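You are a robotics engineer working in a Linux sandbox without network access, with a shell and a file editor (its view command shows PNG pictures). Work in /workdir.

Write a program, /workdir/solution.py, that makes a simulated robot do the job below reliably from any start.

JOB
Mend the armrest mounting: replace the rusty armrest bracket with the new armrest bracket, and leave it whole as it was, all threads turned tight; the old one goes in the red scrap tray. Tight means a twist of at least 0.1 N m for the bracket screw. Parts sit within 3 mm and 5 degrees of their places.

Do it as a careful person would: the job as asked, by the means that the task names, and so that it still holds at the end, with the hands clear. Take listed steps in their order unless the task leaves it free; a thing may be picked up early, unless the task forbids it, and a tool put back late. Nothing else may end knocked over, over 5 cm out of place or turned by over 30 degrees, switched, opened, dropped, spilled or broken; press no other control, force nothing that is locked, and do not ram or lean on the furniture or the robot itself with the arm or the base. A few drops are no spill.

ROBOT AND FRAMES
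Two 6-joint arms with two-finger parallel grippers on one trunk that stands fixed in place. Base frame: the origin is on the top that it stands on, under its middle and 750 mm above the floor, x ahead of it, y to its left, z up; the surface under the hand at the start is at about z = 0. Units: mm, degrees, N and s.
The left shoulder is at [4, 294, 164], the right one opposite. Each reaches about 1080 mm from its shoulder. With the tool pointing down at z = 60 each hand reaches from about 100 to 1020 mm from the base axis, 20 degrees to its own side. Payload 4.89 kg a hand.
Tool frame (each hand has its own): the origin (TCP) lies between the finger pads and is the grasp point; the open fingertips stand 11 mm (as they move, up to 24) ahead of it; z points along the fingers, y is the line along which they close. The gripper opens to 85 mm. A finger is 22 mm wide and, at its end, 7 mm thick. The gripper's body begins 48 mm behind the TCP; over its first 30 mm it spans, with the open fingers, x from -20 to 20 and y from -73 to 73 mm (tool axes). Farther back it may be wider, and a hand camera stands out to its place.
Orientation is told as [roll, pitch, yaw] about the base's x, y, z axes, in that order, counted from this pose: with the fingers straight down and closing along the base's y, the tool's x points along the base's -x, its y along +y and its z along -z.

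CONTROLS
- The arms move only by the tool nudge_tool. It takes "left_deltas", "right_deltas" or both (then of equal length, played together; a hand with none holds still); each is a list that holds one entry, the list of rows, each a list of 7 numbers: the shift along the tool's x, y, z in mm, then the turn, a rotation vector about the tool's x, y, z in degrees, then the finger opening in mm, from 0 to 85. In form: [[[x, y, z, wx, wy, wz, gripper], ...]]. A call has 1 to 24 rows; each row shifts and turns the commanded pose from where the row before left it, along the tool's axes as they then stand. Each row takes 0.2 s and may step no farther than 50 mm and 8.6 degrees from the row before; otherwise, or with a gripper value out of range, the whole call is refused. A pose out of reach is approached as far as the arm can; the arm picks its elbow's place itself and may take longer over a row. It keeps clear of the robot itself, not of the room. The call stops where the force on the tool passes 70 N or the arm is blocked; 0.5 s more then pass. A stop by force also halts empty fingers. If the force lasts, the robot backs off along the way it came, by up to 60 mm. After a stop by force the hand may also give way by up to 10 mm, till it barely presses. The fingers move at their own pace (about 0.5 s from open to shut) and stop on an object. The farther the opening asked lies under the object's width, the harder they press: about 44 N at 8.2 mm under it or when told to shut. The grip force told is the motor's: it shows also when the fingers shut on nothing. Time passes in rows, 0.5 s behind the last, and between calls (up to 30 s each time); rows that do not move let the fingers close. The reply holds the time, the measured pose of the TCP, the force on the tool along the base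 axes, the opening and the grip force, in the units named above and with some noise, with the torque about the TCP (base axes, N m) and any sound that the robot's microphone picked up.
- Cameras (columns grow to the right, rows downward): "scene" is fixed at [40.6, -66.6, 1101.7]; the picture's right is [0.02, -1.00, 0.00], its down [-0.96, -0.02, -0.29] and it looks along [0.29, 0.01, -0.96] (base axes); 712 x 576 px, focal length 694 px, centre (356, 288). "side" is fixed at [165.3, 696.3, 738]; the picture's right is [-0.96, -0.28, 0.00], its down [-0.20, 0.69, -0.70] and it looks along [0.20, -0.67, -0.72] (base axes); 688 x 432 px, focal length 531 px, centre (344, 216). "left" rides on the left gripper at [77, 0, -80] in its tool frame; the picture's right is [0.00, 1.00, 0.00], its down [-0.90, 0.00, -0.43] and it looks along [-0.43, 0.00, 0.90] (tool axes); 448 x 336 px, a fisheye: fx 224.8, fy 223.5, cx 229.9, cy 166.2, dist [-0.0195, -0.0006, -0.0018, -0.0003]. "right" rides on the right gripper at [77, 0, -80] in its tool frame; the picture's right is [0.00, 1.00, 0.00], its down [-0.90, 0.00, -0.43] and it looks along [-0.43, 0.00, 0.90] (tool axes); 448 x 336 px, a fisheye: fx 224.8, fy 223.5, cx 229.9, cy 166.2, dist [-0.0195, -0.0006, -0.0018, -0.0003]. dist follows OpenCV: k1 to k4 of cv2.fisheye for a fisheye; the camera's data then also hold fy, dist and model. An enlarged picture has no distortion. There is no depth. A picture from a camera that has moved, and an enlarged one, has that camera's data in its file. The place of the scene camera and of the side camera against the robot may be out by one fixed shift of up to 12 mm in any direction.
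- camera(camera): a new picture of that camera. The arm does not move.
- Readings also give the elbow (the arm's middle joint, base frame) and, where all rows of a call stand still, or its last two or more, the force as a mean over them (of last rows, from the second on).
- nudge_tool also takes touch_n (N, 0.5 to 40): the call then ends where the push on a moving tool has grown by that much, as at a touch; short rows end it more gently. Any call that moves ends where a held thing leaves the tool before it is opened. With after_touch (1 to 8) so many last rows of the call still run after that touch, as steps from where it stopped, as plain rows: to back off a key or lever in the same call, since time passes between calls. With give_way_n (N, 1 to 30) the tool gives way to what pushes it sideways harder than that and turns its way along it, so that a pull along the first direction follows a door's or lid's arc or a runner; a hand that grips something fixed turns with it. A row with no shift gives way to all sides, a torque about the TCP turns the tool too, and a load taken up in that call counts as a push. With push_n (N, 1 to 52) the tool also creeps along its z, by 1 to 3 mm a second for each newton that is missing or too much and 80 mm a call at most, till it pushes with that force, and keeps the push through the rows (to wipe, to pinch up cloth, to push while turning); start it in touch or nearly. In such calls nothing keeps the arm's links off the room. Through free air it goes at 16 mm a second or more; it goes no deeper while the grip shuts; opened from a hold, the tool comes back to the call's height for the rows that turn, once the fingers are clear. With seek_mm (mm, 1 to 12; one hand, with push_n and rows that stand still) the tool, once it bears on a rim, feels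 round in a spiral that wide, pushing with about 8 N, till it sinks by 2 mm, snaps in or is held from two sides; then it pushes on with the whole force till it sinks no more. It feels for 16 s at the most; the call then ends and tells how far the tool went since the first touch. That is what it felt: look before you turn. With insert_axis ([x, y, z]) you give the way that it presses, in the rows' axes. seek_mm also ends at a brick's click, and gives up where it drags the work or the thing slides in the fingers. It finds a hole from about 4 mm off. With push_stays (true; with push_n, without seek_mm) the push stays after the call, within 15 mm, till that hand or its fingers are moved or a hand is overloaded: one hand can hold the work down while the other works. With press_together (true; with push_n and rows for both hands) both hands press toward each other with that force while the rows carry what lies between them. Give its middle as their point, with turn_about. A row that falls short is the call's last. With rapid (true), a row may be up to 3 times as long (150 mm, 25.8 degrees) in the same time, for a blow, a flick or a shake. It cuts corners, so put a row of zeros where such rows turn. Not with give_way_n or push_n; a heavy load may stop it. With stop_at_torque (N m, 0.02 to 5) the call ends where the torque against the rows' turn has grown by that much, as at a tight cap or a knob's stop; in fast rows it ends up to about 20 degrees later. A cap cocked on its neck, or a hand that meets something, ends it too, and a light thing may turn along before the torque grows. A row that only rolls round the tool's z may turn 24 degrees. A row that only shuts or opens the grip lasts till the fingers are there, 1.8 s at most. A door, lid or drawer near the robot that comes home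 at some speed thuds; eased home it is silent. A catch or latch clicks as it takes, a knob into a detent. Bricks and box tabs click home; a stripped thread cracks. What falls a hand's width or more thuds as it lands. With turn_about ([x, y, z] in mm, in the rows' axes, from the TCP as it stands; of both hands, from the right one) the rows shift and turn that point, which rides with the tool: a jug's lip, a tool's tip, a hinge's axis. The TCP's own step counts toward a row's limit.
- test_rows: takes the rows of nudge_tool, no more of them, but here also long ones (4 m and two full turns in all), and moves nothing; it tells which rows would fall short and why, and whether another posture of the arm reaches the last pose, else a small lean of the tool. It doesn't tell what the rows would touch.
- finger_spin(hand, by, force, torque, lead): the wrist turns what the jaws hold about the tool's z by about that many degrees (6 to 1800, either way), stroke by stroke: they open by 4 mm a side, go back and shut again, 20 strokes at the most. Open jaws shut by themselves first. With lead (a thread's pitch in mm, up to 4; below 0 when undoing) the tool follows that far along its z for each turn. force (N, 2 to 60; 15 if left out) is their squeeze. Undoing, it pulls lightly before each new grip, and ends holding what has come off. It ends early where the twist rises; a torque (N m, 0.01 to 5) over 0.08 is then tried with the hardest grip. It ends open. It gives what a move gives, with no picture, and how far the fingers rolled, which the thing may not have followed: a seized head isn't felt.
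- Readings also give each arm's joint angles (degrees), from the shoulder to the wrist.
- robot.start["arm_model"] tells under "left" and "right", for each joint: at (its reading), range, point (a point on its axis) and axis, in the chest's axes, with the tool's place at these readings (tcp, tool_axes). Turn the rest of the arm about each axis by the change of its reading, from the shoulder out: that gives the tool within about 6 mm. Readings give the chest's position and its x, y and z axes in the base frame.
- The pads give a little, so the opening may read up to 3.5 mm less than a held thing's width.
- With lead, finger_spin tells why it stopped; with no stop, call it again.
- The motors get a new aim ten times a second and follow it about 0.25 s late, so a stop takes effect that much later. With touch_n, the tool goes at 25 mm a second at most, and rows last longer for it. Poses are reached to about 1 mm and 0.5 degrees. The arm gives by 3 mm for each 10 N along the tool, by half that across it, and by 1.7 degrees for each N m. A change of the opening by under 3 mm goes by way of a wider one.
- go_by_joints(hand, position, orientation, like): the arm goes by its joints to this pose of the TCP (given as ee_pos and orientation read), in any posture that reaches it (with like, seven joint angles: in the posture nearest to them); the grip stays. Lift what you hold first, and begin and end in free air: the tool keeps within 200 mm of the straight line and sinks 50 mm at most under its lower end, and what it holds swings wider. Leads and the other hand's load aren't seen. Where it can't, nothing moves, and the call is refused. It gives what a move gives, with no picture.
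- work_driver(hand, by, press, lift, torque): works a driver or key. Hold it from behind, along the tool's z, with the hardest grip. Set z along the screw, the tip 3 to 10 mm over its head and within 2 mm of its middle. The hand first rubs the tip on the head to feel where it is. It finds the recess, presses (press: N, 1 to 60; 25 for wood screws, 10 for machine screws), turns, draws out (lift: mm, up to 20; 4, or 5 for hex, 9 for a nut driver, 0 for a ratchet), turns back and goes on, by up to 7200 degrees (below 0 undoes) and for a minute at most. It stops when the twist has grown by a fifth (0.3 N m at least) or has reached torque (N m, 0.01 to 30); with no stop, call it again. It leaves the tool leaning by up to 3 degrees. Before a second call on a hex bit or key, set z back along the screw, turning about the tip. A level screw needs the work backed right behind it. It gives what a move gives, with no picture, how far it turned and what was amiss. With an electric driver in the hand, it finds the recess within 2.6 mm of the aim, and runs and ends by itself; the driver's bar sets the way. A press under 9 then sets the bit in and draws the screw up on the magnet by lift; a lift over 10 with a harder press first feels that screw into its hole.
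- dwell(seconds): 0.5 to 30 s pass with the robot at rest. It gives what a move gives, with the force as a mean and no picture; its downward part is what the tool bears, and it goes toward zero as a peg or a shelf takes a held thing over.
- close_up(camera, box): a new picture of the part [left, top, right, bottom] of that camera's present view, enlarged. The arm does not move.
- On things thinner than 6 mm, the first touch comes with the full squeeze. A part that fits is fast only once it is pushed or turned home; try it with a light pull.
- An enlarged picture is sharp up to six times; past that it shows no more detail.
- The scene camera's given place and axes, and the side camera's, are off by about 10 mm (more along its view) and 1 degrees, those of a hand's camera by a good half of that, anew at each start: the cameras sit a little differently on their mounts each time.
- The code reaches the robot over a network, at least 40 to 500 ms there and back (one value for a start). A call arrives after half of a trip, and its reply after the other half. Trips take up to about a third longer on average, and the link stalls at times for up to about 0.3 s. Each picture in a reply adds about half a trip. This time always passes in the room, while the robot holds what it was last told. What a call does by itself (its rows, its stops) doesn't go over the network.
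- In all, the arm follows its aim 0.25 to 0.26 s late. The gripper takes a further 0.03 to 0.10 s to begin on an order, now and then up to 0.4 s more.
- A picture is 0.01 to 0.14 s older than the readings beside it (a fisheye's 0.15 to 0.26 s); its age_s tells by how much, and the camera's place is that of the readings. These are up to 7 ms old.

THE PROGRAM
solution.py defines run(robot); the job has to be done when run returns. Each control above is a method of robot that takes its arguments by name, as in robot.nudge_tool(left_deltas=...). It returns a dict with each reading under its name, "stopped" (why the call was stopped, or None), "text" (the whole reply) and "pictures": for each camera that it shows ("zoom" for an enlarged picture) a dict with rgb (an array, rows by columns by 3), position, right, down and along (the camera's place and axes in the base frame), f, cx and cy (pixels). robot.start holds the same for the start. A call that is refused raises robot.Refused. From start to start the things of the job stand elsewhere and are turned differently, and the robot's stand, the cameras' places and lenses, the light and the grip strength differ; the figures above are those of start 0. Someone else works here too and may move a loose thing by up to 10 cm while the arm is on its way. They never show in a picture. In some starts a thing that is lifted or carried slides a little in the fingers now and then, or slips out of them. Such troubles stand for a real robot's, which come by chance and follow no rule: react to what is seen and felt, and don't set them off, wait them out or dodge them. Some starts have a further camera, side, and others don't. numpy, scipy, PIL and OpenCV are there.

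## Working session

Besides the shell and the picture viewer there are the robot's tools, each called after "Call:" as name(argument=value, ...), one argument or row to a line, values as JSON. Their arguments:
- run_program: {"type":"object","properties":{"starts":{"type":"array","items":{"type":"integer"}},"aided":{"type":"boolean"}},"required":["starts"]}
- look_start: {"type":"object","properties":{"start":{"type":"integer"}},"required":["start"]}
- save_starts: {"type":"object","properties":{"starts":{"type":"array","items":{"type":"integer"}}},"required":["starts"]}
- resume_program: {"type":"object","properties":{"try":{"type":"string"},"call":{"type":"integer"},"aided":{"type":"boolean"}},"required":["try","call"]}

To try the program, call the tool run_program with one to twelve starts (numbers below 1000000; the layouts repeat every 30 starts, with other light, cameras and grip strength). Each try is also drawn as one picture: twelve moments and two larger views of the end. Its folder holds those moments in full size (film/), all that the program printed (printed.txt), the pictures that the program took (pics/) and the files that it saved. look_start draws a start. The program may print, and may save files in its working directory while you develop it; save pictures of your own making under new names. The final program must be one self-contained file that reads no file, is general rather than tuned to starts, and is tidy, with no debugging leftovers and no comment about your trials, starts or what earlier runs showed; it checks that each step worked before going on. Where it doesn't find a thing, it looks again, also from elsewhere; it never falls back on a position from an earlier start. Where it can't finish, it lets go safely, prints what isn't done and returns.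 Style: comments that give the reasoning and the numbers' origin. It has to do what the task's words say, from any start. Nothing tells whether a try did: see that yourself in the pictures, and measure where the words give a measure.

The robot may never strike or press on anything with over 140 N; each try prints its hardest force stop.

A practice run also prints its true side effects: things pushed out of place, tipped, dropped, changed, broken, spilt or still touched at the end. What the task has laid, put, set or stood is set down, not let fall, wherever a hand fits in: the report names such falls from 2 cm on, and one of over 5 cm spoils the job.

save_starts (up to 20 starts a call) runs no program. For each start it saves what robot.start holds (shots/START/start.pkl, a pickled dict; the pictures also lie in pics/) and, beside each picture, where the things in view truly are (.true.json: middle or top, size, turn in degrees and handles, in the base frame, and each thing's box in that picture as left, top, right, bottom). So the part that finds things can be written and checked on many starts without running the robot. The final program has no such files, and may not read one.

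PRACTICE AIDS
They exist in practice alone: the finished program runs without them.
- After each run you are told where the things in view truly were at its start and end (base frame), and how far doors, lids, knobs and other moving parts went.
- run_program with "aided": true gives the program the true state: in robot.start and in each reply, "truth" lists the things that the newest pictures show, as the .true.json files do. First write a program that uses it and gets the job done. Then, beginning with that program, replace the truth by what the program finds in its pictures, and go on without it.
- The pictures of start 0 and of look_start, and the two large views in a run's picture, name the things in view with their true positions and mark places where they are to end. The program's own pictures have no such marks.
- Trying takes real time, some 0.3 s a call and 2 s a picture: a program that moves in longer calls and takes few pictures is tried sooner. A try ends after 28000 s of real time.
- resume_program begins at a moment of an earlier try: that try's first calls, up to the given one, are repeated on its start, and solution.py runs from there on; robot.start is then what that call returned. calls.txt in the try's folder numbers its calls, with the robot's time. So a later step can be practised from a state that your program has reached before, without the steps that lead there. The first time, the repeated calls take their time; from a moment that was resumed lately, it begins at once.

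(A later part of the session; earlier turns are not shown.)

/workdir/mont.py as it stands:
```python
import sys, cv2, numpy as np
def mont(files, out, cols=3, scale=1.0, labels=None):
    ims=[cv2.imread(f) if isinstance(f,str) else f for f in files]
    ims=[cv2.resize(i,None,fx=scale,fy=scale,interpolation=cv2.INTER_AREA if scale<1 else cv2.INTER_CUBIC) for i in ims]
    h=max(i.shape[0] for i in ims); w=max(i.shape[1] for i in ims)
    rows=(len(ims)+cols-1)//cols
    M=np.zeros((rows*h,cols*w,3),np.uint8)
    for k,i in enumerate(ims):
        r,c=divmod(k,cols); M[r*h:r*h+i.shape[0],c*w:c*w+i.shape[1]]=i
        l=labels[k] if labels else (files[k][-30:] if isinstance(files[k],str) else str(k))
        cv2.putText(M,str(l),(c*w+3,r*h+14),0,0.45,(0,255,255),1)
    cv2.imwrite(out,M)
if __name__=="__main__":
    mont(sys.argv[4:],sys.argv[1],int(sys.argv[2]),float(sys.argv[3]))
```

Call:
run_program(
  starts=[2,8,13,15],
  aided=true,
)

```text
start 2: the program ran to its end; ended at 52 s after 46 calls; force stops 0; side effects: none; picture: runs/012_start2/film.png
truly, at the start (base frame, mm): armrest bracket middle [219.0, 197.0, 37.0], turned -54.0 degrees; armrest bracket middle [405.0, -330.0, 79.0], turned 90.0 degrees; screw cover middle [405.0, 5.0, 84.0], turned -90.0 degrees; screw cover middle [405.0, -305.0, 84.0], turned -90.0 degrees; rusty armrest bracket middle [405.0, 30.0, 79.0], turned -90.0 degrees; scrap top [353.0, 395.0, 4.0], turned -92.0 degrees; seat leaflet middle [622.0, 325.0, 133.0], turned -91.0 degrees; typist seat middle [405.0, -150.0, 43.0], turned -90.0 degrees; cross screwdriver middle [361.0, 528.0, 101.0], turned -7.0 degrees; screw block middle [465.0, 190.0, 6.0], turned -90.0 degrees; electric cross screwdriver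 middle [278.0, 539.0, 159.0], turned -7.0 degrees; red scrap tray middle [353.0, 395.0, 13.0], turned -92.0 degrees
truly, at the end (base frame, mm): armrest bracket middle [219.0, 197.0, 37.0], turned -54.0 degrees; armrest bracket middle [405.0, -330.0, 79.0], turned 90.0 degrees; screw cover middle [405.0, 5.0, 84.0], turned -90.0 degrees; screw cover middle [405.0, -305.0, 84.0], turned -90.0 degrees; rusty armrest bracket middle [405.0, 30.0, 79.0], turned -90.0 degrees; scrap top [353.0, 395.0, 4.0], turned -92.0 degrees; electric cross screwdriver middle [278.0, 539.0, 159.0], turned -7.0 degrees; cross screwdriver middle [361.0, 528.0, 101.0], turned -7.0 degrees; way bar (green end pushed in: it drives in; red: o middle [278.0, 544.0, 108.0], slid to -5.0 (shut -5.0, open 5.0); tool block middle [320.0, 533.0, 35.0], turned -7.0 degrees; red scrap tray middle [353.0, 395.0, 13.0], turned -92.0 degrees; seat leaflet middle [622.0, 325.0, 133.0], turned -91.0 degrees
truly, parts that move: way bar (green end pushed in: it drives in; red: o slides from -5 (shut) to 5 (open) mm: -5 at the start, -5 to -5 on the way, -5 at the end
 t 14.5 [228.8, -151.5, 295.5] [0.0, 0.0, 0.0] F [0.1, 0.2, 0.5] T [0.0, 0.0, -0.01] gap 85.3 0.1 stop: None
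 t 17.0 [294.1, -146.6, 164.6] [0.0, 0.0, 0.0] F [0.4, -0.5, -0.2] T [0.03, 0.0, -0.02] gap 85.3 0.0 stop: None
 t 20.9 [349.5, -134.0, 168.5] [0.0, 0.0, -80.2] F [0.1, -0.3, -0.3] T [-0.03, -0.03, -0.03] gap 85.3 0.0 stop: None
 t 23.5 [254.9, -184.9, 169.3] [0.0, 20.4, -79.7] F [-0.4, -0.4, -0.5] T [-0.01, 0.02, -0.02] gap 85.3 0.1 stop: None
 t 27.6 [244.8, -92.1, 173.3] [0.1, -19.5, -0.1] F [0.6, -0.1, -0.4] T [-0.01, 0.0, 0.01] gap 85.3 0.0 stop: None
 t 31.3 [343.7, -175.0, 170.4] [0.1, 0.0, 70.0] F [0.8, 0.3, -0.3] T [0.03, 0.0, 0.01] gap 85.3 0.0 stop: None
 t 33.8 [310.0, -130.6, 267.2] [-0.2, 20.6, 70.0] F [0.0, 0.3, 0.0] T [0.02, 0.02, 0.01] gap 85.3 0.1 stop: None

start 8: the program crashed; ended at 38 s after 40 calls; force stops 0; side effects: none; picture: runs/012_start8/film.png
truly, at the start (base frame, mm): armrest bracket middle [206.0, 109.0, 37.0], turned -98.0 degrees; armrest bracket middle [355.0, -380.0, 79.0], turned 90.0 degrees; screw cover middle [355.0, -45.0, 84.0], turned -90.0 degrees; screw cover middle [355.0, -355.0, 84.0], turned -90.0 degrees; rusty armrest bracket middle [355.0, -20.0, 79.0], turned -90.0 degrees; scrap top [289.0, 337.0, 4.0], turned -94.0 degrees; seat leaflet middle [561.0, 327.0, 133.0], turned -93.0 degrees; screw block middle [415.0, 140.0, 6.0], turned -90.0 degrees; typist seat middle [355.0, -200.0, 43.0], turned -90.0 degrees
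truly, at the end (base frame, mm): armrest bracket middle [206.0, 109.0, 37.0], turned -98.0 degrees; armrest bracket middle [355.0, -380.0, 79.0], turned 90.0 degrees; screw cover middle [355.0, -45.0, 84.0], turned -90.0 degrees; screw cover middle [355.0, -355.0, 84.0], turned -90.0 degrees; rusty armrest bracket middle [355.0, -20.0, 79.0], turned -90.0 degrees; scrap top [289.0, 337.0, 4.0], turned -94.0 degrees; bracket rest middle [206.0, 109.0, 14.0], turned -98.0 degrees; screw block middle [415.0, 140.0, 6.0], turned -90.0 degrees; red scrap tray middle [289.0, 337.0, 13.0], turned -94.0 degrees; electric cross screwdriver middle [251.0, 478.0, 159.0], turned 3.0 degrees; cross screwdriver middle [335.0, 482.0, 101.0], turned 3.0 degrees; way bar (green end pushed in: it drives in; red: o middle [251.0, 483.0, 108.0], slid to -5.0 (shut -5.0, open 5.0); typist seat middle [355.0, -200.0, 43.0], turned -90.0 degrees; seat leaflet middle [561.0, 327.0, 133.0], turned -93.0 degrees
truly, parts that move: way bar (green end pushed in: it drives in; red: o slides from -5 (shut) to 5 (open) mm: -5 at the start, -5 to -5 on the way, -5 at the end; electric cross screwdriver shaft turns from 0 (shut) to 360 (open) degrees: 0 at the start, 0 to 0 on the way, 0 at the end
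 t 11.9 [193.0, -163.1, 306.2] [0.0, 0.0, 0.1] F [0.4, -0.3, 0.9] T [0.03, -0.01, 0.03] gap 84.8 0.1 stop: None
 t 14.5 [243.5, -201.2, 162.7] [-0.2, 0.0, -0.4] F [-0.8, -0.4, -1.5] T [-0.03, 0.01, 0.01] gap 84.8 0.1 stop: None
 t 18.2 [298.1, -182.3, 169.4] [0.0, 0.3, -79.8] F [0.2, -0.8, 0.1] T [-0.05, -0.01, 0.01] gap 84.8 0.1 stop: None
 t 20.4 [259.0, -204.0, 168.3] [0.3, 8.7, -80.0] F [0.4, -0.1, 0.8] T [0.0, -0.02, -0.02] gap 84.8 0.1 stop: None
 t 22.3 [257.5, -202.1, 168.4] [0.4, 8.0, -78.2] F [-0.8, -0.2, 0.3] T [-0.01, 0.0, -0.03] gap 84.8 0.1 stop: None
 t 24.3 [257.5, -202.1, 168.4] [0.4, 8.0, -78.2] F [0.4, -0.7, -0.1] T [-0.01, 0.02, 0.01] gap 84.8 0.0 stop: None
 t 26.3 [257.5, -202.1, 168.4] [0.4, 8.0, -78.2] F [1.0, 0.2, -0.4] T [-0.01, 0.0, 0.01] gap 84.8 0.1 stop: None
Traceback (most recent call last):
  File "solution.py", line 94, in run
    n=T['red scrap tray']; k=np.array(n['centre']); mv([k[0]+50,k[1],330],down(0)); b.cam(L,'tray'); upd()
      ~^^^^^^^^^^^^^^^^^^
KeyError: 'red scrap tray'

start 13: the program ran to its end; ended at 57 s after 46 calls; force stops 0; side effects: none; picture: runs/012_start13/film.png
truly, at the start (base frame, mm): armrest bracket middle [175.0, 75.0, 37.0], turned -83.0 degrees; armrest bracket middle [355.0, -430.0, 79.0], turned 90.0 degrees; screw cover middle [355.0, -95.0, 84.0], turned -90.0 degrees; screw cover middle [355.0, -405.0, 84.0], turned -90.0 degrees; rusty armrest bracket middle [355.0, -70.0, 79.0], turned -90.0 degrees; scrap top [273.0, 246.0, 4.0], turned -93.0 degrees; seat leaflet middle [563.0, 230.0, 133.0], turned -95.0 degrees; typist seat middle [355.0, -250.0, 43.0], turned -90.0 degrees; screw block middle [415.0, 90.0, 6.0], turned -90.0 degrees; cross screwdriver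 middle [343.0, 356.0, 101.0], turned -6.0 degrees; electric cross screwdriver middle [262.0, 362.0, 159.0], turned 9.0 degrees; red scrap tray middle [273.0, 246.0, 13.0], turned -93.0 degrees
truly, at the end (base frame, mm): armrest bracket middle [175.0, 75.0, 37.0], turned -83.0 degrees; armrest bracket middle [355.0, -430.0, 79.0], turned 90.0 degrees; screw cover middle [355.0, -95.0, 84.0], turned -90.0 degrees; screw cover middle [355.0, -405.0, 84.0], turned -90.0 degrees; rusty armrest bracket middle [355.0, -70.0, 79.0], turned -90.0 degrees; scrap top [273.0, 246.0, 4.0], turned -93.0 degrees; electric cross screwdriver middle [262.0, 362.0, 159.0], turned 9.0 degrees; cross screwdriver middle [343.0, 356.0, 101.0], turned -6.0 degrees; way bar (green end pushed in: it drives in; red: o middle [261.0, 366.0, 108.0], slid to -5.0 (shut -5.0, open 5.0); tool block middle [303.0, 358.0, 35.0], turned -2.0 degrees; red scrap tray middle [273.0, 246.0, 13.0], turned -93.0 degrees; seat leaflet middle [563.0, 230.0, 133.0], turned -95.0 degrees; screw block middle [415.0, 90.0, 6.0], turned -90.0 degrees; bracket rest middle [175.0, 75.0, 14.0], turned -83.0 degrees
truly, parts that move: way bar (green end pushed in: it drives in; red: o slides from -5 (shut) to 5 (open) mm: -5 at the start, -5 to -5 on the way, -5 at the end; electric cross screwdriver shaft turns from 0 (shut) to 360 (open) degrees: 0 at the start, 0 to 0 on the way, 0 at the end
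 t 14.1 [202.9, -172.1, 313.5] [0.0, 0.0, 0.0] F [-0.6, 0.1, -0.8] T [0.02, 0.01, 0.01] gap 85.4 0.1 stop: None
 t 16.8 [204.8, -174.8, 308.3] [0.0, 0.0, 0.0] F [-0.1, 0.3, -1.3] T [0.03, -0.02, -0.01] gap 85.4 0.0 stop: None
 t 21.1 [298.0, -233.4, 169.4] [-0.1, -0.2, -79.9] F [-0.6, -0.7, 0.0] T [0.03, 0.01, 0.02] gap 85.4 0.3 stop: None
 t 23.7 [284.3, -240.2, 169.2] [0.1, 3.2, -80.0] F [1.1, 0.2, -0.1] T [0.01, 0.0, 0.03] gap 85.4 0.0 stop: None
 t 26.2 [282.4, -240.2, 169.4] [0.5, 2.8, -78.8] F [-0.2, -0.1, 0.3] T [-0.04, 0.0, -0.02] gap 85.4 0.0 stop: None
 t 32.2 [293.3, -274.2, 170.9] [0.1, 0.2, 70.1] F [0.5, -0.5, -0.4] T [0.01, 0.0, 0.01] gap 85.4 0.0 stop: None
 t 36.8 [256.9, -235.7, 267.4] [0.0, 20.4, 70.2] F [0.5, 1.1, -0.1] T [0.0, -0.01, -0.01] gap 85.4 0.0 stop: None

start 15: the program ran to its end; ended at 45 s after 46 calls; force stops 0; side effects: none; picture: runs/012_start15/film.png
truly, at the start (base frame, mm): armrest bracket middle [185.0, 214.0, 37.0], turned -93.0 degrees; armrest bracket middle [305.0, -330.0, 79.0], turned 90.0 degrees; screw cover middle [305.0, 5.0, 84.0], turned -90.0 degrees; screw cover middle [305.0, -305.0, 84.0], turned -90.0 degrees; rusty armrest bracket middle [305.0, 30.0, 79.0], turned -90.0 degrees; scrap top [294.0, 383.0, 4.0], turned -88.0 degrees; seat leaflet middle [530.0, 314.0, 133.0], turned -90.0 degrees; screw block middle [365.0, 190.0, 6.0], turned -90.0 degrees; typist seat middle [305.0, -150.0, 43.0], turned -90.0 degrees; red scrap tray middle [294.0, 383.0, 13.0], turned -88.0 degrees; cross screwdriver middle [343.0, 562.0, 101.0], turned 1.0 degrees
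truly, at the end (base frame, mm): armrest bracket middle [185.0, 214.0, 37.0], turned -93.0 degrees; armrest bracket middle [305.0, -330.0, 79.0], turned 90.0 degrees; screw cover middle [305.0, 5.0, 84.0], turned -90.0 degrees; screw cover middle [305.0, -305.0, 84.0], turned -90.0 degrees; rusty armrest bracket middle [305.0, 30.0, 79.0], turned -90.0 degrees; scrap top [294.0, 383.0, 4.0], turned -88.0 degrees; electric cross screwdriver middle [260.0, 562.0, 159.0], turned 1.0 degrees; cross screwdriver middle [343.0, 562.0, 101.0], turned 1.0 degrees; way bar (green end pushed in: it drives in; red: o middle [259.0, 567.0, 108.0], slid to -5.0 (shut -5.0, open 5.0); electric cross screwdriver shaft middle [260.0, 561.0, 55.0], turned to 0.0 degrees (shut 0.0, open 360.0); tool block middle [302.0, 562.0, 35.0], turned 1.0 degrees; red scrap tray middle [294.0, 383.0, 13.0], turned -88.0 degrees; seat leaflet middle [530.0, 314.0, 133.0], turned -90.0 degrees
truly, parts that move: way bar (green end pushed in: it drives in; red: o slides from -5 (shut) to 5 (open) mm: -5 at the start, -5 to -5 on the way, -5 at the end; electric cross screwdriver shaft turns from 0 (shut) to 360 (open) degrees: 0 at the start, 0 to 0 on the way, 0 at the end
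 t 11.5 [142.6, -131.9, 301.2] [0.0, 0.0, 0.0] F [-0.9, -0.8, 0.1] T [-0.05, 0.02, -0.02] gap 85.3 0.0 stop: None
 t 13.9 [191.5, -146.9, 162.8] [0.0, 0.0, 0.0] F [1.0, 1.6, 0.4] T [0.01, -0.01, 0.01] gap 85.3 0.0 stop: None
 t 17.6 [249.6, -133.3, 171.7] [-0.2, -0.1, -79.9] F [-0.1, -0.4, -0.1] T [0.0, -0.01, 0.0] gap 85.3 0.1 stop: None
 t 19.6 [191.7, -166.7, 168.6] [0.2, 12.9, -80.1] F [0.3, 0.3, 0.2] T [-0.01, 0.01, 0.0] gap 85.3 0.1 stop: None
 t 23.4 [141.9, -89.5, 177.2] [-0.1, -19.5, 0.1] F [-0.6, -0.5, -0.2] T [-0.03, 0.01, 0.0] gap 85.3 0.2 stop: None
 t 26.5 [212.1, -148.0, 172.0] [-2.7, -6.0, 48.4] F [0.3, -0.2, 0.8] T [0.02, -0.02, -0.04] gap 85.3 0.0 stop: None
 t 28.9 [206.5, -133.9, 266.3] [0.0, 20.3, 69.8] F [-0.2, 0.2, -0.7] T [0.02, -0.06, 0.03] gap 85.3 0.1 stop: None
```

```bash
cd /workdir; ls runs; ls -l --time-style=full-iso runs/01[2-5]*/film.png
```

```text
003_start7
004_start0
005_start0
006_start0
007_start0
008_start0
009_start0
010_start0
011_start0
012_start13
012_start15
012_start2
012_start8
-rw-r--r-- 1 agent agent 1303736 1970-01-01 00:00:00.000000000 +0000 runs/012_start13/film.png
-rw-r--r-- 1 agent agent 1121321 1970-01-01 00:00:00.000000000 +0000 runs/012_start15/film.png
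-rw-r--r-- 1 agent agent 1330448 1970-01-01 00:00:00.000000000 +0000 runs/012_start2/film.png
-rw-r--r-- 1 agent agent 1122361 1970-01-01 00:00:00.000000000 +0000 runs/012_start8/film.png
```

View /workdir/runs/012_start13/film.png

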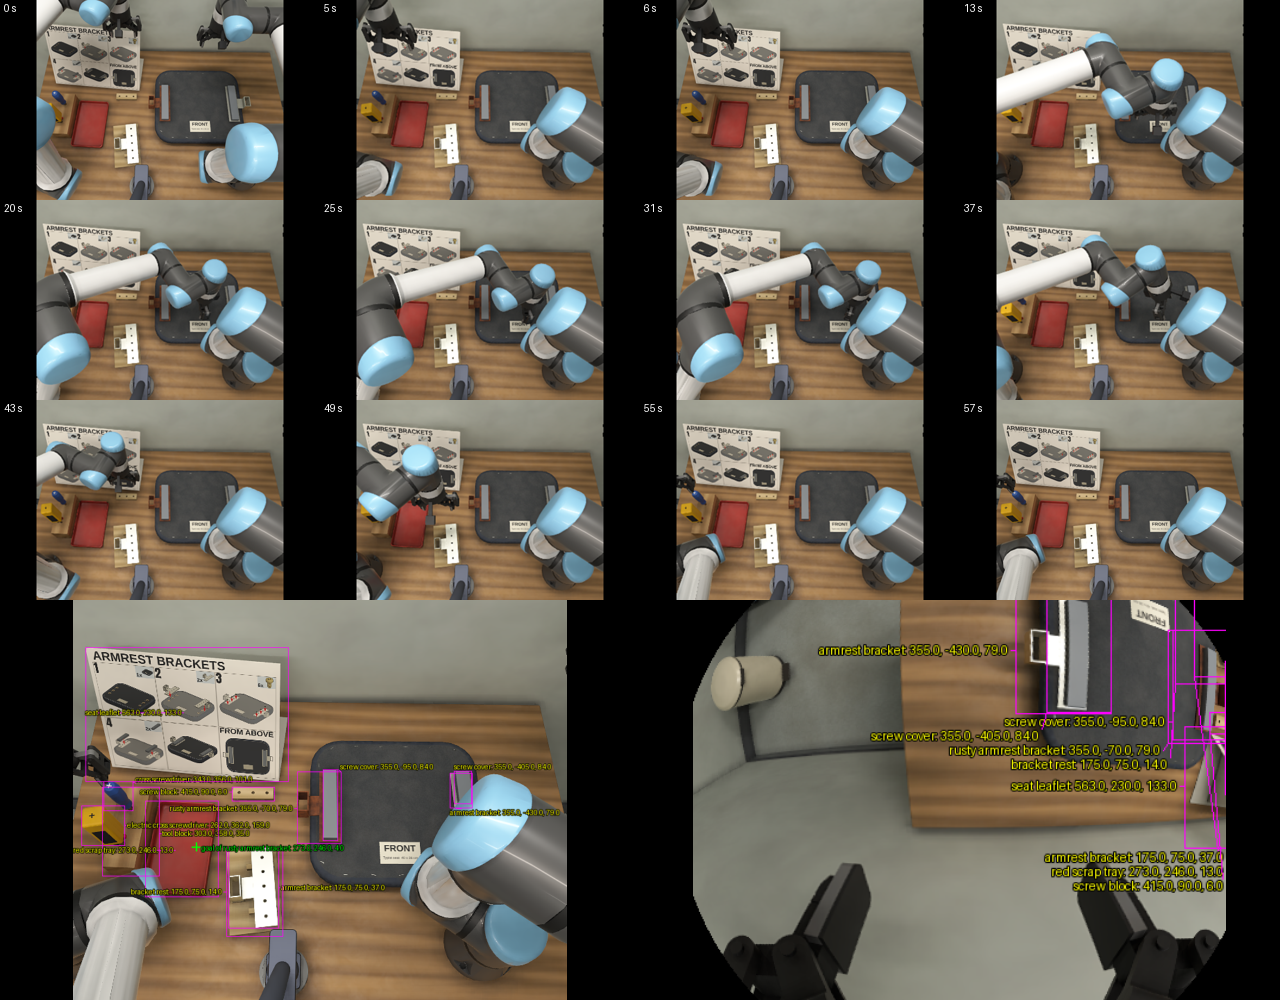

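```bash
cd /workdir/runs; python3 ../mont.py ../v/a.png 6 0.7 012_start{2,13,15}/{s0,s2,cover,block,new,driver}.png 012_start2/c[0-5].png
```

```text
(no output)
```

View /workdir/v/a.png

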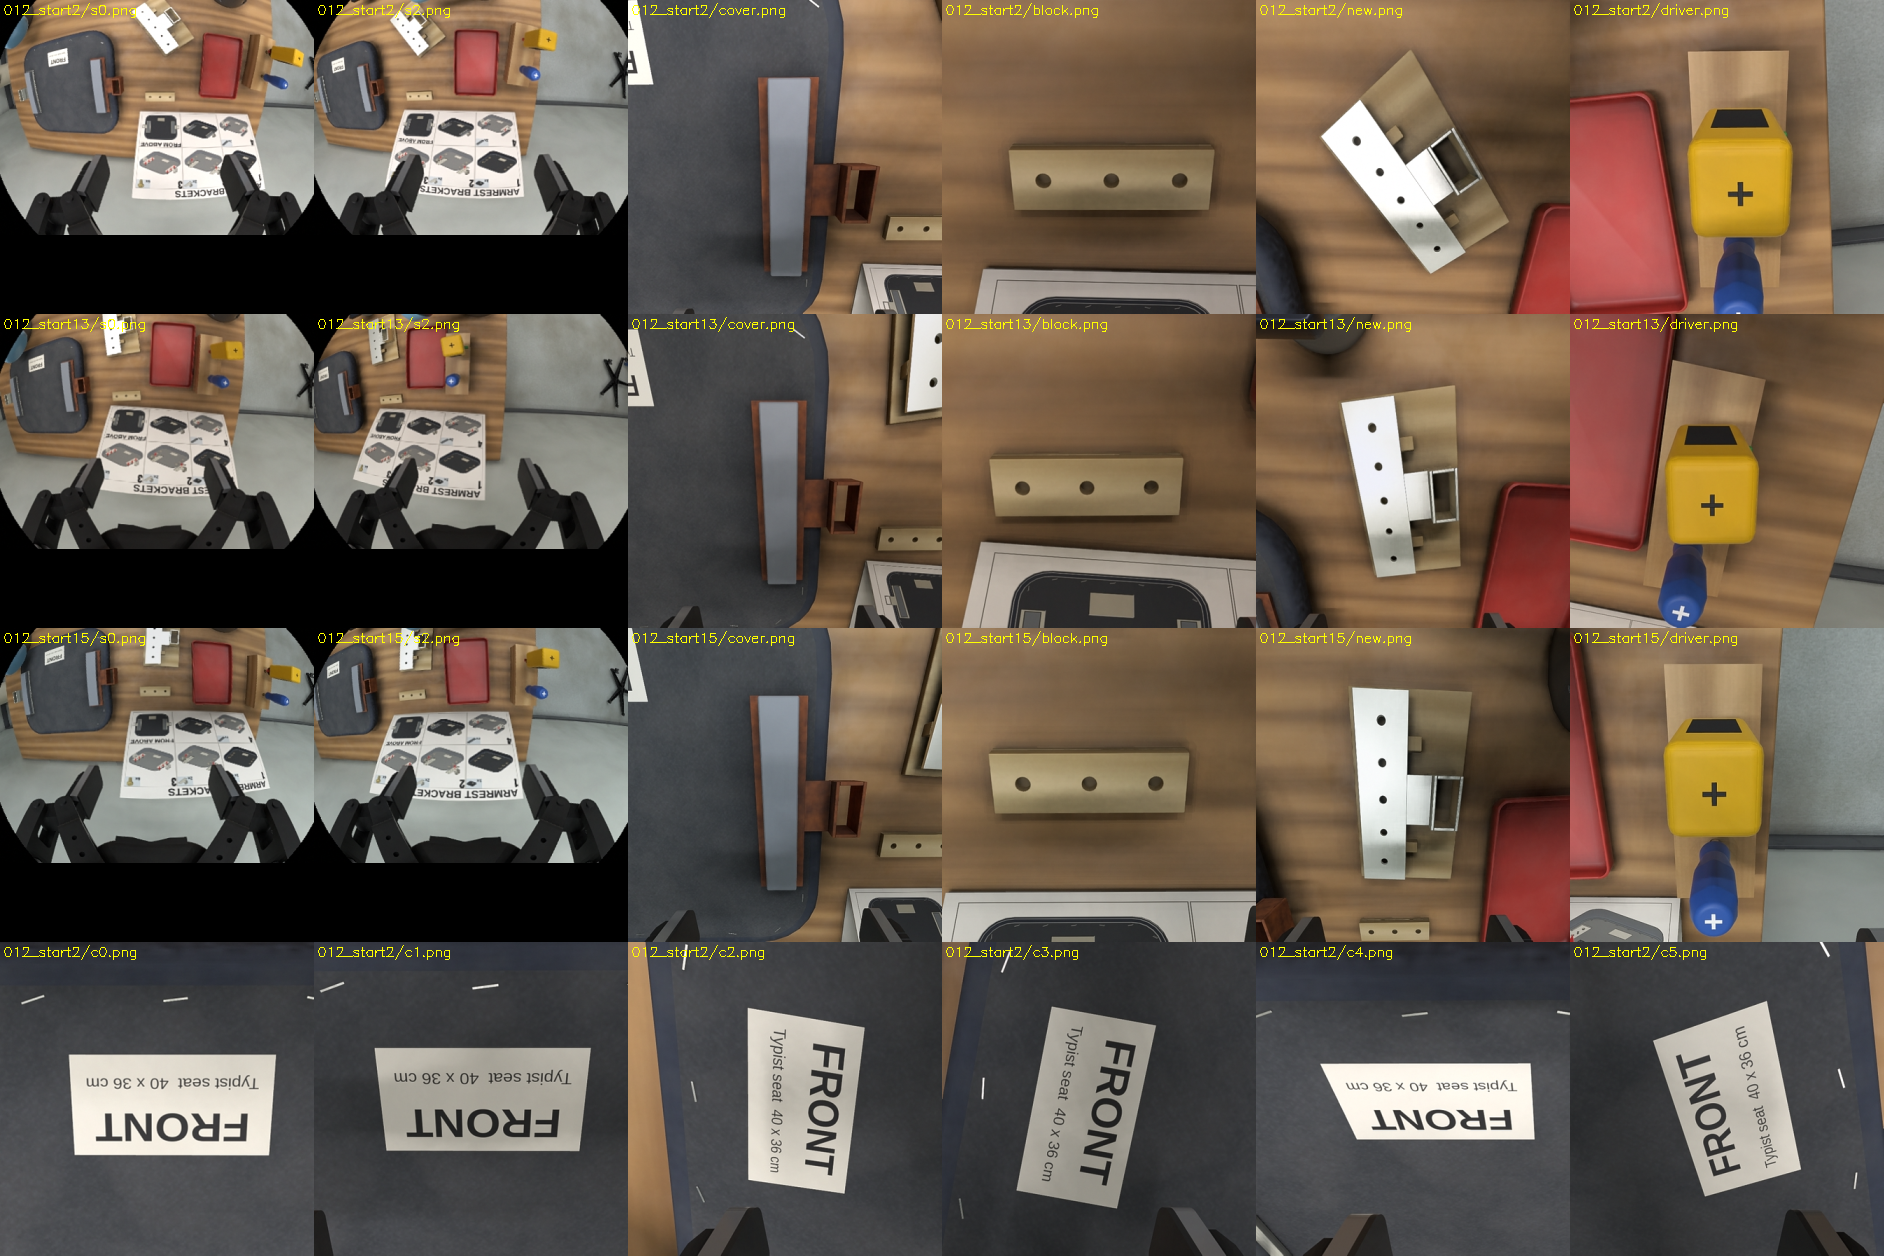

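```bash
cd /workdir; cat > vis0.py <<'E'
import numpy as np, cv2, pickle
from scipy.spatial.transform import Rotation as Rot
from scipy.optimize import least_squares
from scipy import ndimage as ndi
OFF=0.5
class Picture:
    def __init__(s,raw,mount=None):
        s.raw=raw; s.rgb=np.asarray(raw['rgb'],np.float32)
        u,_,vt=np.linalg.svd(np.column_stack([raw['right'],raw['down'],raw['along']]))
        s.A0=u@vt; s.C0=np.array(raw['position'],float); s.set(np.zeros(6) if mount is None else mount)
    def set(s,m):
        s.C=s.C0+s.A0@m[:3]; s.A=s.A0@Rot.from_rotvec(m[3:],degrees=True).as_matrix(); return s
    def pix(s,P):
        q=(np.asarray(P,float)-s.C)@s.A; r=s.raw
        if r.get('model')=='fisheye':
            n=np.hypot(q[...,0],q[...,1])+1e-9; t=np.arctan2(n,q[...,2])
            k=t*(1+sum(d*t**(2*i+2) for i,d in enumerate(r['dist'])))/n
        else: k=1/np.maximum(q[...,2],1e-3)
        return np.stack([q[...,0]*k*r['f']+r['cx']-OFF,q[...,1]*k*r.get('fy',r['f'])+r['cy']-OFF],-1)
    def sample(s,P):
        u=s.pix(P).astype(np.float32)
        return cv2.remap(s.rgb,u[...,0],u[...,1],cv2.INTER_LINEAR,borderValue=(np.nan,)*3)
    def ortho(s,c,half,res,yaw=0):
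        hx,hy=(half,half) if np.isscalar(half) else half
        a,b=np.meshgrid(np.arange(-hx,hx+1e-6,res),np.arange(-hy,hy+1e-6,res),indexing='ij')
        P=np.stack([a,b,0*a],-1)@Rot.from_euler('z',yaw,degrees=True).as_matrix().T+c
        return s.sample(P),P
    def hit(s,uv,z):
        r=s.raw; uv=np.asarray(uv,float)+OFF
        d=np.stack([(uv[...,0]-r['cx'])/r['f'],(uv[...,1]-r['cy'])/r['f'],np.ones(uv.shape[:-1])],-1)@s.A.T
        return s.C+d*((z-s.C[2])/d[...,2])[...,None]
def load(f,m=None): return Picture(pickle.load(open(f,'rb')),m)
def u8(o): return np.ascontiguousarray(np.clip(np.nan_to_num(o),0,255).astype('u1')[...,::-1])
E
cat > t1.py <<'E'
from vis0 import *
import vis0
def corners(p):
    g=cv2.GaussianBlur(p.rgb.mean(2),(0,0),.7); th=(np.percentile(g,95)+np.median(g))/2
    cs,_=cv2.findContours((g>th).astype('u1'),cv2.RETR_EXTERNAL,cv2.CHAIN_APPROX_NONE)
    c=max(cs,key=cv2.contourArea); q=cv2.approxPolyDP(c,8,True)[:,0].astype(float)
    if len(q)!=4: return None
    L=[]
    for i in range(4):
        a,b=q[i],q[(i+1)%4]; d=(b-a)/np.linalg.norm(b-a); n=np.array([-d[1],d[0]])
        t=np.linspace(.1,.9,40)[:,None]*(b-a)+a; o=np.arange(-5,5.01,.25)
        P=t[:,None]+o[None,:,None]*n; v=ndi.map_coordinates(g,[P[...,1],P[...,0]],order=1); gr=np.abs(np.diff(v,axis=1))**2
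        e=(gr*(o[1:]+o[:-1])/2).sum(1)/gr.sum(1); pts=t+e[:,None]*n
        m=pts.mean(0); nn=np.linalg.svd(pts-m)[2][1]; L.append((nn,nn@m))
    return np.array([np.linalg.solve([L[i][0],L[i-1][0]],[L[i][1],L[i-1][1]]) for i in range(4)])
M={}
for s in (2,8,13,15):
  for off in (0,.5):
    vis0.OFF=off
    obs=[]
    for k in range(7):
        p=load(f'runs/012_start{s}/c{k}.pkl'); q=corners(p)
        if q is None: continue
        W=p.hit(q,70); 
        if not 3000<cv2.contourArea(W[:,:2].astype('f4'))<5000: continue
        d=W-W.mean(0); o=np.argsort(np.arctan2(d[:,1],d[:,0])); obs.append((p,q[o],W[o]))
    def res(x):
        P=np.c_[x[6:14].reshape(4,2),np.full(4,x[14])]
        return np.concatenate([((p.set(x[:6]).pix(P)-q)/p.raw['f']*np.linalg.norm(P.mean(0)-p.C)).ravel() for p,q,_ in obs])
    r=least_squares(res,np.r_[np.zeros(6),obs[0][2][:,:2].ravel(),70])
    sd=np.sqrt(np.diag(np.linalg.inv(r.jac.T@r.jac)))*r.fun.std()
    print(s,off,len(obs),'mount',r.x[:6].round(2),'sd',sd[:6].round(2),'rms',r.fun.std().round(3),'z',r.x[14].round(2),r.x[6:14].round(1))
    M[s]=r.x[:6]
pickle.dump(M,open('M.pkl','wb'))
E
python3 t1.py
```

```text
2 0 4 mount [-1.09 -4.11  5.97  0.46 -0.88 -0.07] sd [0.22 0.21 0.45 0.06 0.05 0.09] rms 0.052 z 70.08 [ 271.  -195.1  321.2 -195.1  321.2 -104.8  271.  -104.8]
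2 0.5 4 mount [-1.24 -4.27  6.02  0.46 -0.89 -0.06] sd [0.22 0.22 0.45 0.07 0.05 0.1 ] rms 0.053 z 70.04 [ 271.  -195.1  321.2 -195.1  321.2 -104.8  271.  -104.8]
8 0 7 mount [ 4.6  -3.82 -4.1  -0.44  0.21  0.17] sd [0.11 0.28 0.52 0.03 0.02 0.09] rms 0.037 z 67.82 [ 220.1 -245.4  270.4 -245.5  270.5 -155.1  220.2 -155.1]
8 0.5 7 mount [ 4.38 -3.73 -4.71 -0.42  0.21  0.11] sd [0.11 0.29 0.55 0.03 0.02 0.1 ] rms 0.039 z 68.38 [ 220.1 -245.5  270.4 -245.5  270.4 -155.1  220.1 -155.1]
13 0 6 mount [ 5.32  1.11 -8.21  0.57  0.49  0.11] sd [0.12 0.27 0.4  0.06 0.03 0.09] rms 0.086 z 69.77 [ 219.6 -295.2  269.6 -295.   269.3 -205.1  219.3 -205.3]
13 0.5 6 mount [ 5.17  0.99 -8.19  0.58  0.48  0.1 ] sd [0.13 0.29 0.42 0.07 0.03 0.1 ] rms 0.091 z 69.82 [ 219.6 -295.2  269.6 -295.   269.3 -205.1  219.3 -205.3]
15 0 7 mount [ 4.26  6.44 -2.27 -0.17  0.32  0.6 ] sd [0.07 0.11 0.16 0.02 0.02 0.04] rms 0.085 z 70.03 [ 170.5 -195.4  220.8 -195.4  220.7 -104.9  170.5 -105. ]
15 0.5 7 mount [ 4.11  6.28 -2.29 -0.17  0.31  0.6 ] sd [0.08 0.11 0.16 0.02 0.02 0.04] rms 0.087 z 70.03 [ 170.5 -195.4  220.8 -195.4  220.8 -104.9  170.5 -105. ]
```

```bash
cd /workdir; cat > t2.py <<'E'
from vis0 import *
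from mont import mont
M=pickle.load(open('M.pkl','rb'))
def grid(o,hx,hy,res,step=10):
    o=u8(o)
    for a in range(-(hx//step)*step,hx+1,step):
        y=int(round((a+hx)/res)); cv2.line(o,(0,y),(8,y),(0,255,0),1); cv2.putText(o,str(a),(9,y+3),0,.3,(0,255,0))
    for a in range(-(hy//step)*step,hy+1,step):
        x=int(round((a+hy)/res)); cv2.line(o,(x,o.shape[0]-8),(x,o.shape[0]),(0,255,0),1); cv2.putText(o,str(a),(x-8,o.shape[0]-10),0,.3,(0,255,0))
    return o
if __name__=='__main__':
    ims=[]
    s=15; T=pickle.load(open(f'runs/012_start{s}/T.pkl','rb')); L=lambda n:load(f'runs/012_start{s}/{n}.pkl',M[s])
    t=T['armrest bracket']; 
    for z in (33,58): ims.append(grid(L('new').ortho([*t['centre'][:2],z],(100,60),.25,t['yaw']+90)[0],100,60,.25))
    t=T['rusty armrest bracket']; ims.append(grid(L('cover').ortho([t['centre'][0],t['centre'][1]-25,92],(100,50),.25,0)[0],100,50,.25))
    t=T['screw block']; a=grid(L('block').ortho([*t['centre'][:2],12],(30,60),.25,0)[0],30,60,.25)
    t=T['electric cross screwdriver']; b=grid(L('driver').ortho([*t['centre'][:2],226],(50,60),.25,t['yaw'])[0],50,60,.25)
    ims.append(np.vstack([a,b]))
    mont(ims,'v/a.png',4)
E
python3 t2.py
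```

```text
(no output)
```

View /workdir/v/a.png

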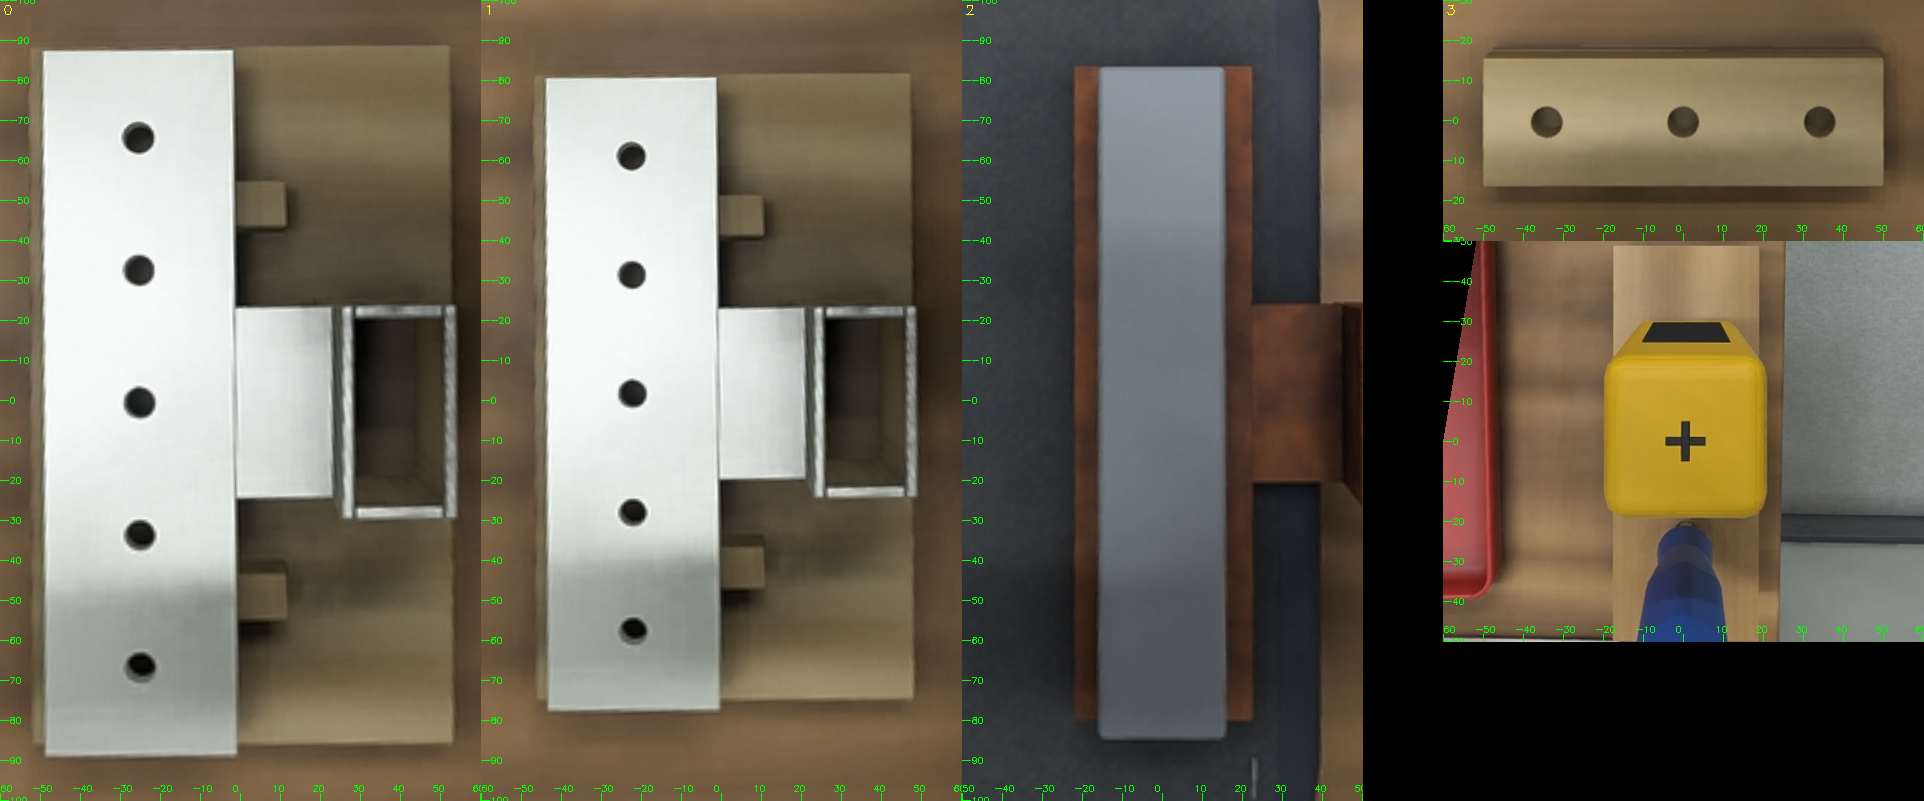

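```bash
cd /workdir; cat > t3.py <<'E'
from vis0 import *
import json,glob
from mont import mont
ims=[]
for s in range(30):
    st=pickle.load(open(f'shots/{s}/start.pkl','rb'))
    T={}
    for f in glob.glob(f'shots/{s}/pics/*.true.json'):
        for t in json.load(open(f))['things']: T[t['name']]=t
    c=np.array(T['typist seat']['centre']); o=''
    for cam in ('left','right','scene'):
        p=Picture(st['pictures'][cam])
        def col(P,h):
            v=np.nanmedian(p.ortho(P,h,2)[0].reshape(-1,3),0); return '%3.0f %.2f %.2f'%(v[1],v[0]/v[1],v[2]/v[1])
        o+=' | '+cam[0]+' seat '+col([c[0]+80,c[1]+(60 if cam=='left' else 0),70],30)+' wood '+col([c[0]+(100 if cam=='left' else 260),c[1]+(240 if cam=='left' else 0),0],25)
    print(s,o)
    ims.append(f'shots/{s}/pics/000_left.png')
mont(ims,'v/a.png',6,.65,labels=list(range(30)))
E
python3 t3.py 2>/dev/null
```

```text
0  | l seat  85 0.97 1.08 wood 107 1.29 0.75 | r seat  90 0.97 1.03 wood 127 1.25 0.70 | s seat  85 0.97 1.04 wood 121 1.28 0.70
1  | l seat  72 0.95 1.05 wood  99 1.27 0.73 | r seat  80 0.99 1.03 wood 108 1.30 0.70 | s seat  70 0.99 1.02 wood 101 1.31 0.67
2  | l seat  65 0.98 1.05 wood  99 1.31 0.73 | r seat  78 0.95 1.03 wood 111 1.27 0.69 | s seat  64 0.97 1.02 wood  93 1.28 0.68
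3  | l seat  77 0.97 1.06 wood 105 1.28 0.74 | r seat  93 0.94 1.08 wood 135 1.21 0.75 | s seat  80 0.95 1.06 wood 123 1.25 0.71
4  | l seat  69 0.96 1.08 wood 107 1.29 0.75 | r seat  77 0.92 1.10 wood 106 1.23 0.75 | s seat  57 0.95 1.10 wood  84 1.25 0.75
5  | l seat  71 1.00 1.04 wood  96 1.32 0.74 | r seat  81 0.93 1.06 wood 117 1.23 0.74 | s seat  78 0.97 1.04 wood 112 1.29 0.71
6  | l seat  70 0.97 1.07 wood 112 1.27 0.75 | r seat  71 0.97 1.07 wood 108 1.29 0.72 | s seat  68 1.00 1.02 wood  99 1.34 0.69
7  | l seat   0 1.10 0.67 wood 103 1.32 0.72 | r seat  81 0.96 1.04 wood 117 1.25 0.72 | s seat  80 0.96 1.06 wood 117 1.28 0.71
8  | l seat  74 1.02 1.00 wood 113 1.32 0.72 | r seat  88 1.00 1.00 wood 129 1.29 0.68 | s seat  76 1.02 0.97 wood 110 1.35 0.67
9  | l seat  75 0.99 0.99 wood 101 1.31 0.69 | r seat  70 1.01 0.99 wood  97 1.33 0.67 | s seat  67 0.99 0.99 wood  90 1.32 0.65
10  | l seat  84 0.97 1.04 wood 119 1.27 0.73 | r seat  77 0.99 1.03 wood 111 1.29 0.71 | s seat  74 0.98 1.02 wood 102 1.32 0.68
11  | l seat  88 0.98 1.08 wood 120 1.28 0.77 | r seat 101 0.96 1.08 wood 147 1.26 0.75 | s seat  76 0.92 1.09 wood 111 1.24 0.73
12  | l seat  80 0.97 1.08 wood 114 1.25 0.78 | r seat  69 1.00 1.05 wood  98 1.33 0.71 | s seat  68 1.01 1.05 wood  98 1.34 0.69
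13  | l seat  63 0.99 1.02 wood 102 1.30 0.73 | r seat  72 1.02 0.98 wood  99 1.36 0.66 | s seat  69 1.05 0.95 wood 103 1.38 0.64
14  | l seat  67 1.00 1.01 wood  98 1.33 0.71 | r seat  76 1.01 1.01 wood 108 1.34 0.68 | s seat  63 1.05 0.95 wood  94 1.39 0.63
15  | l seat  80 0.94 1.05 wood 123 1.22 0.76 | r seat  80 0.95 1.04 wood 113 1.24 0.73 | s seat  75 1.00 1.03 wood 114 1.32 0.68
16  | l seat  71 1.00 0.98 wood  98 1.32 0.68 | r seat  72 0.98 1.00 wood  99 1.30 0.68 | s seat  65 0.98 1.01 wood 100 1.31 0.67
17  | l seat  78 0.97 1.06 wood 126 1.25 0.77 | r seat  86 0.96 1.05 wood 131 1.25 0.72 | s seat  73 1.00 1.04 wood 102 1.32 0.70
18  | l seat  64 0.98 0.98 wood  97 1.31 0.67 | r seat  78 1.03 0.97 wood 112 1.35 0.67 | s seat  68 1.01 0.98 wood 104 1.35 0.64
19  | l seat  89 0.99 1.04 wood 139 1.29 0.75 | r seat  84 1.00 1.02 wood 123 1.30 0.70 | s seat 171 1.02 0.99 wood 243 1.05 0.68
20  | l seat  78 1.01 1.01 wood 112 1.28 0.72 | r seat  82 0.99 1.03 wood 123 1.28 0.73 | s seat  68 1.00 1.03 wood  99 1.32 0.69
21  | l seat  77 0.95 1.03 wood 106 1.26 0.72 | r seat  89 0.97 1.03 wood 127 1.27 0.69 | s seat  76 1.00 1.02 wood 105 1.33 0.67
22  | l seat  80 0.98 1.06 wood 119 1.28 0.76 | r seat  94 0.99 1.06 wood 126 1.29 0.72 | s seat  75 0.99 1.05 wood 104 1.33 0.70
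23  | l seat  70 0.98 1.03 wood 106 1.29 0.71 | r seat  77 1.02 1.00 wood 111 1.34 0.68 | s seat  67 1.02 1.01 wood 104 1.35 0.67
24  | l seat  67 0.95 1.01 wood 102 1.27 0.70 | r seat  70 1.03 0.99 wood 106 1.35 0.67 | s seat  68 1.00 1.01 wood  84 1.33 0.68
25  | l seat  86 0.99 0.99 wood 133 1.27 0.71 | r seat  80 0.99 0.99 wood 115 1.30 0.67 | s seat  75 1.01 0.97 wood 106 1.34 0.65
26  | l seat  67 0.99 1.00 wood  98 1.33 0.69 | r seat  88 1.02 0.97 wood 120 1.33 0.68 | s seat  62 1.01 1.00 wood  82 1.35 0.65
27  | l seat  75 1.04 0.99 wood 107 1.37 0.68 | r seat  71 0.99 0.99 wood  97 1.31 0.67 | s seat  71 0.99 0.99 wood  98 1.32 0.66
28  | l seat  91 0.99 1.09 wood 128 1.30 0.76 | r seat  76 1.00 1.07 wood 111 1.31 0.72 | s seat  81 1.01 1.07 wood 115 1.34 0.73
29  | l seat  90 1.02 1.01 wood 110 1.35 0.69 | r seat 105 1.01 1.01 wood 153 1.29 0.70 | s seat  85 0.98 1.04 wood 129 1.27 0.70
```

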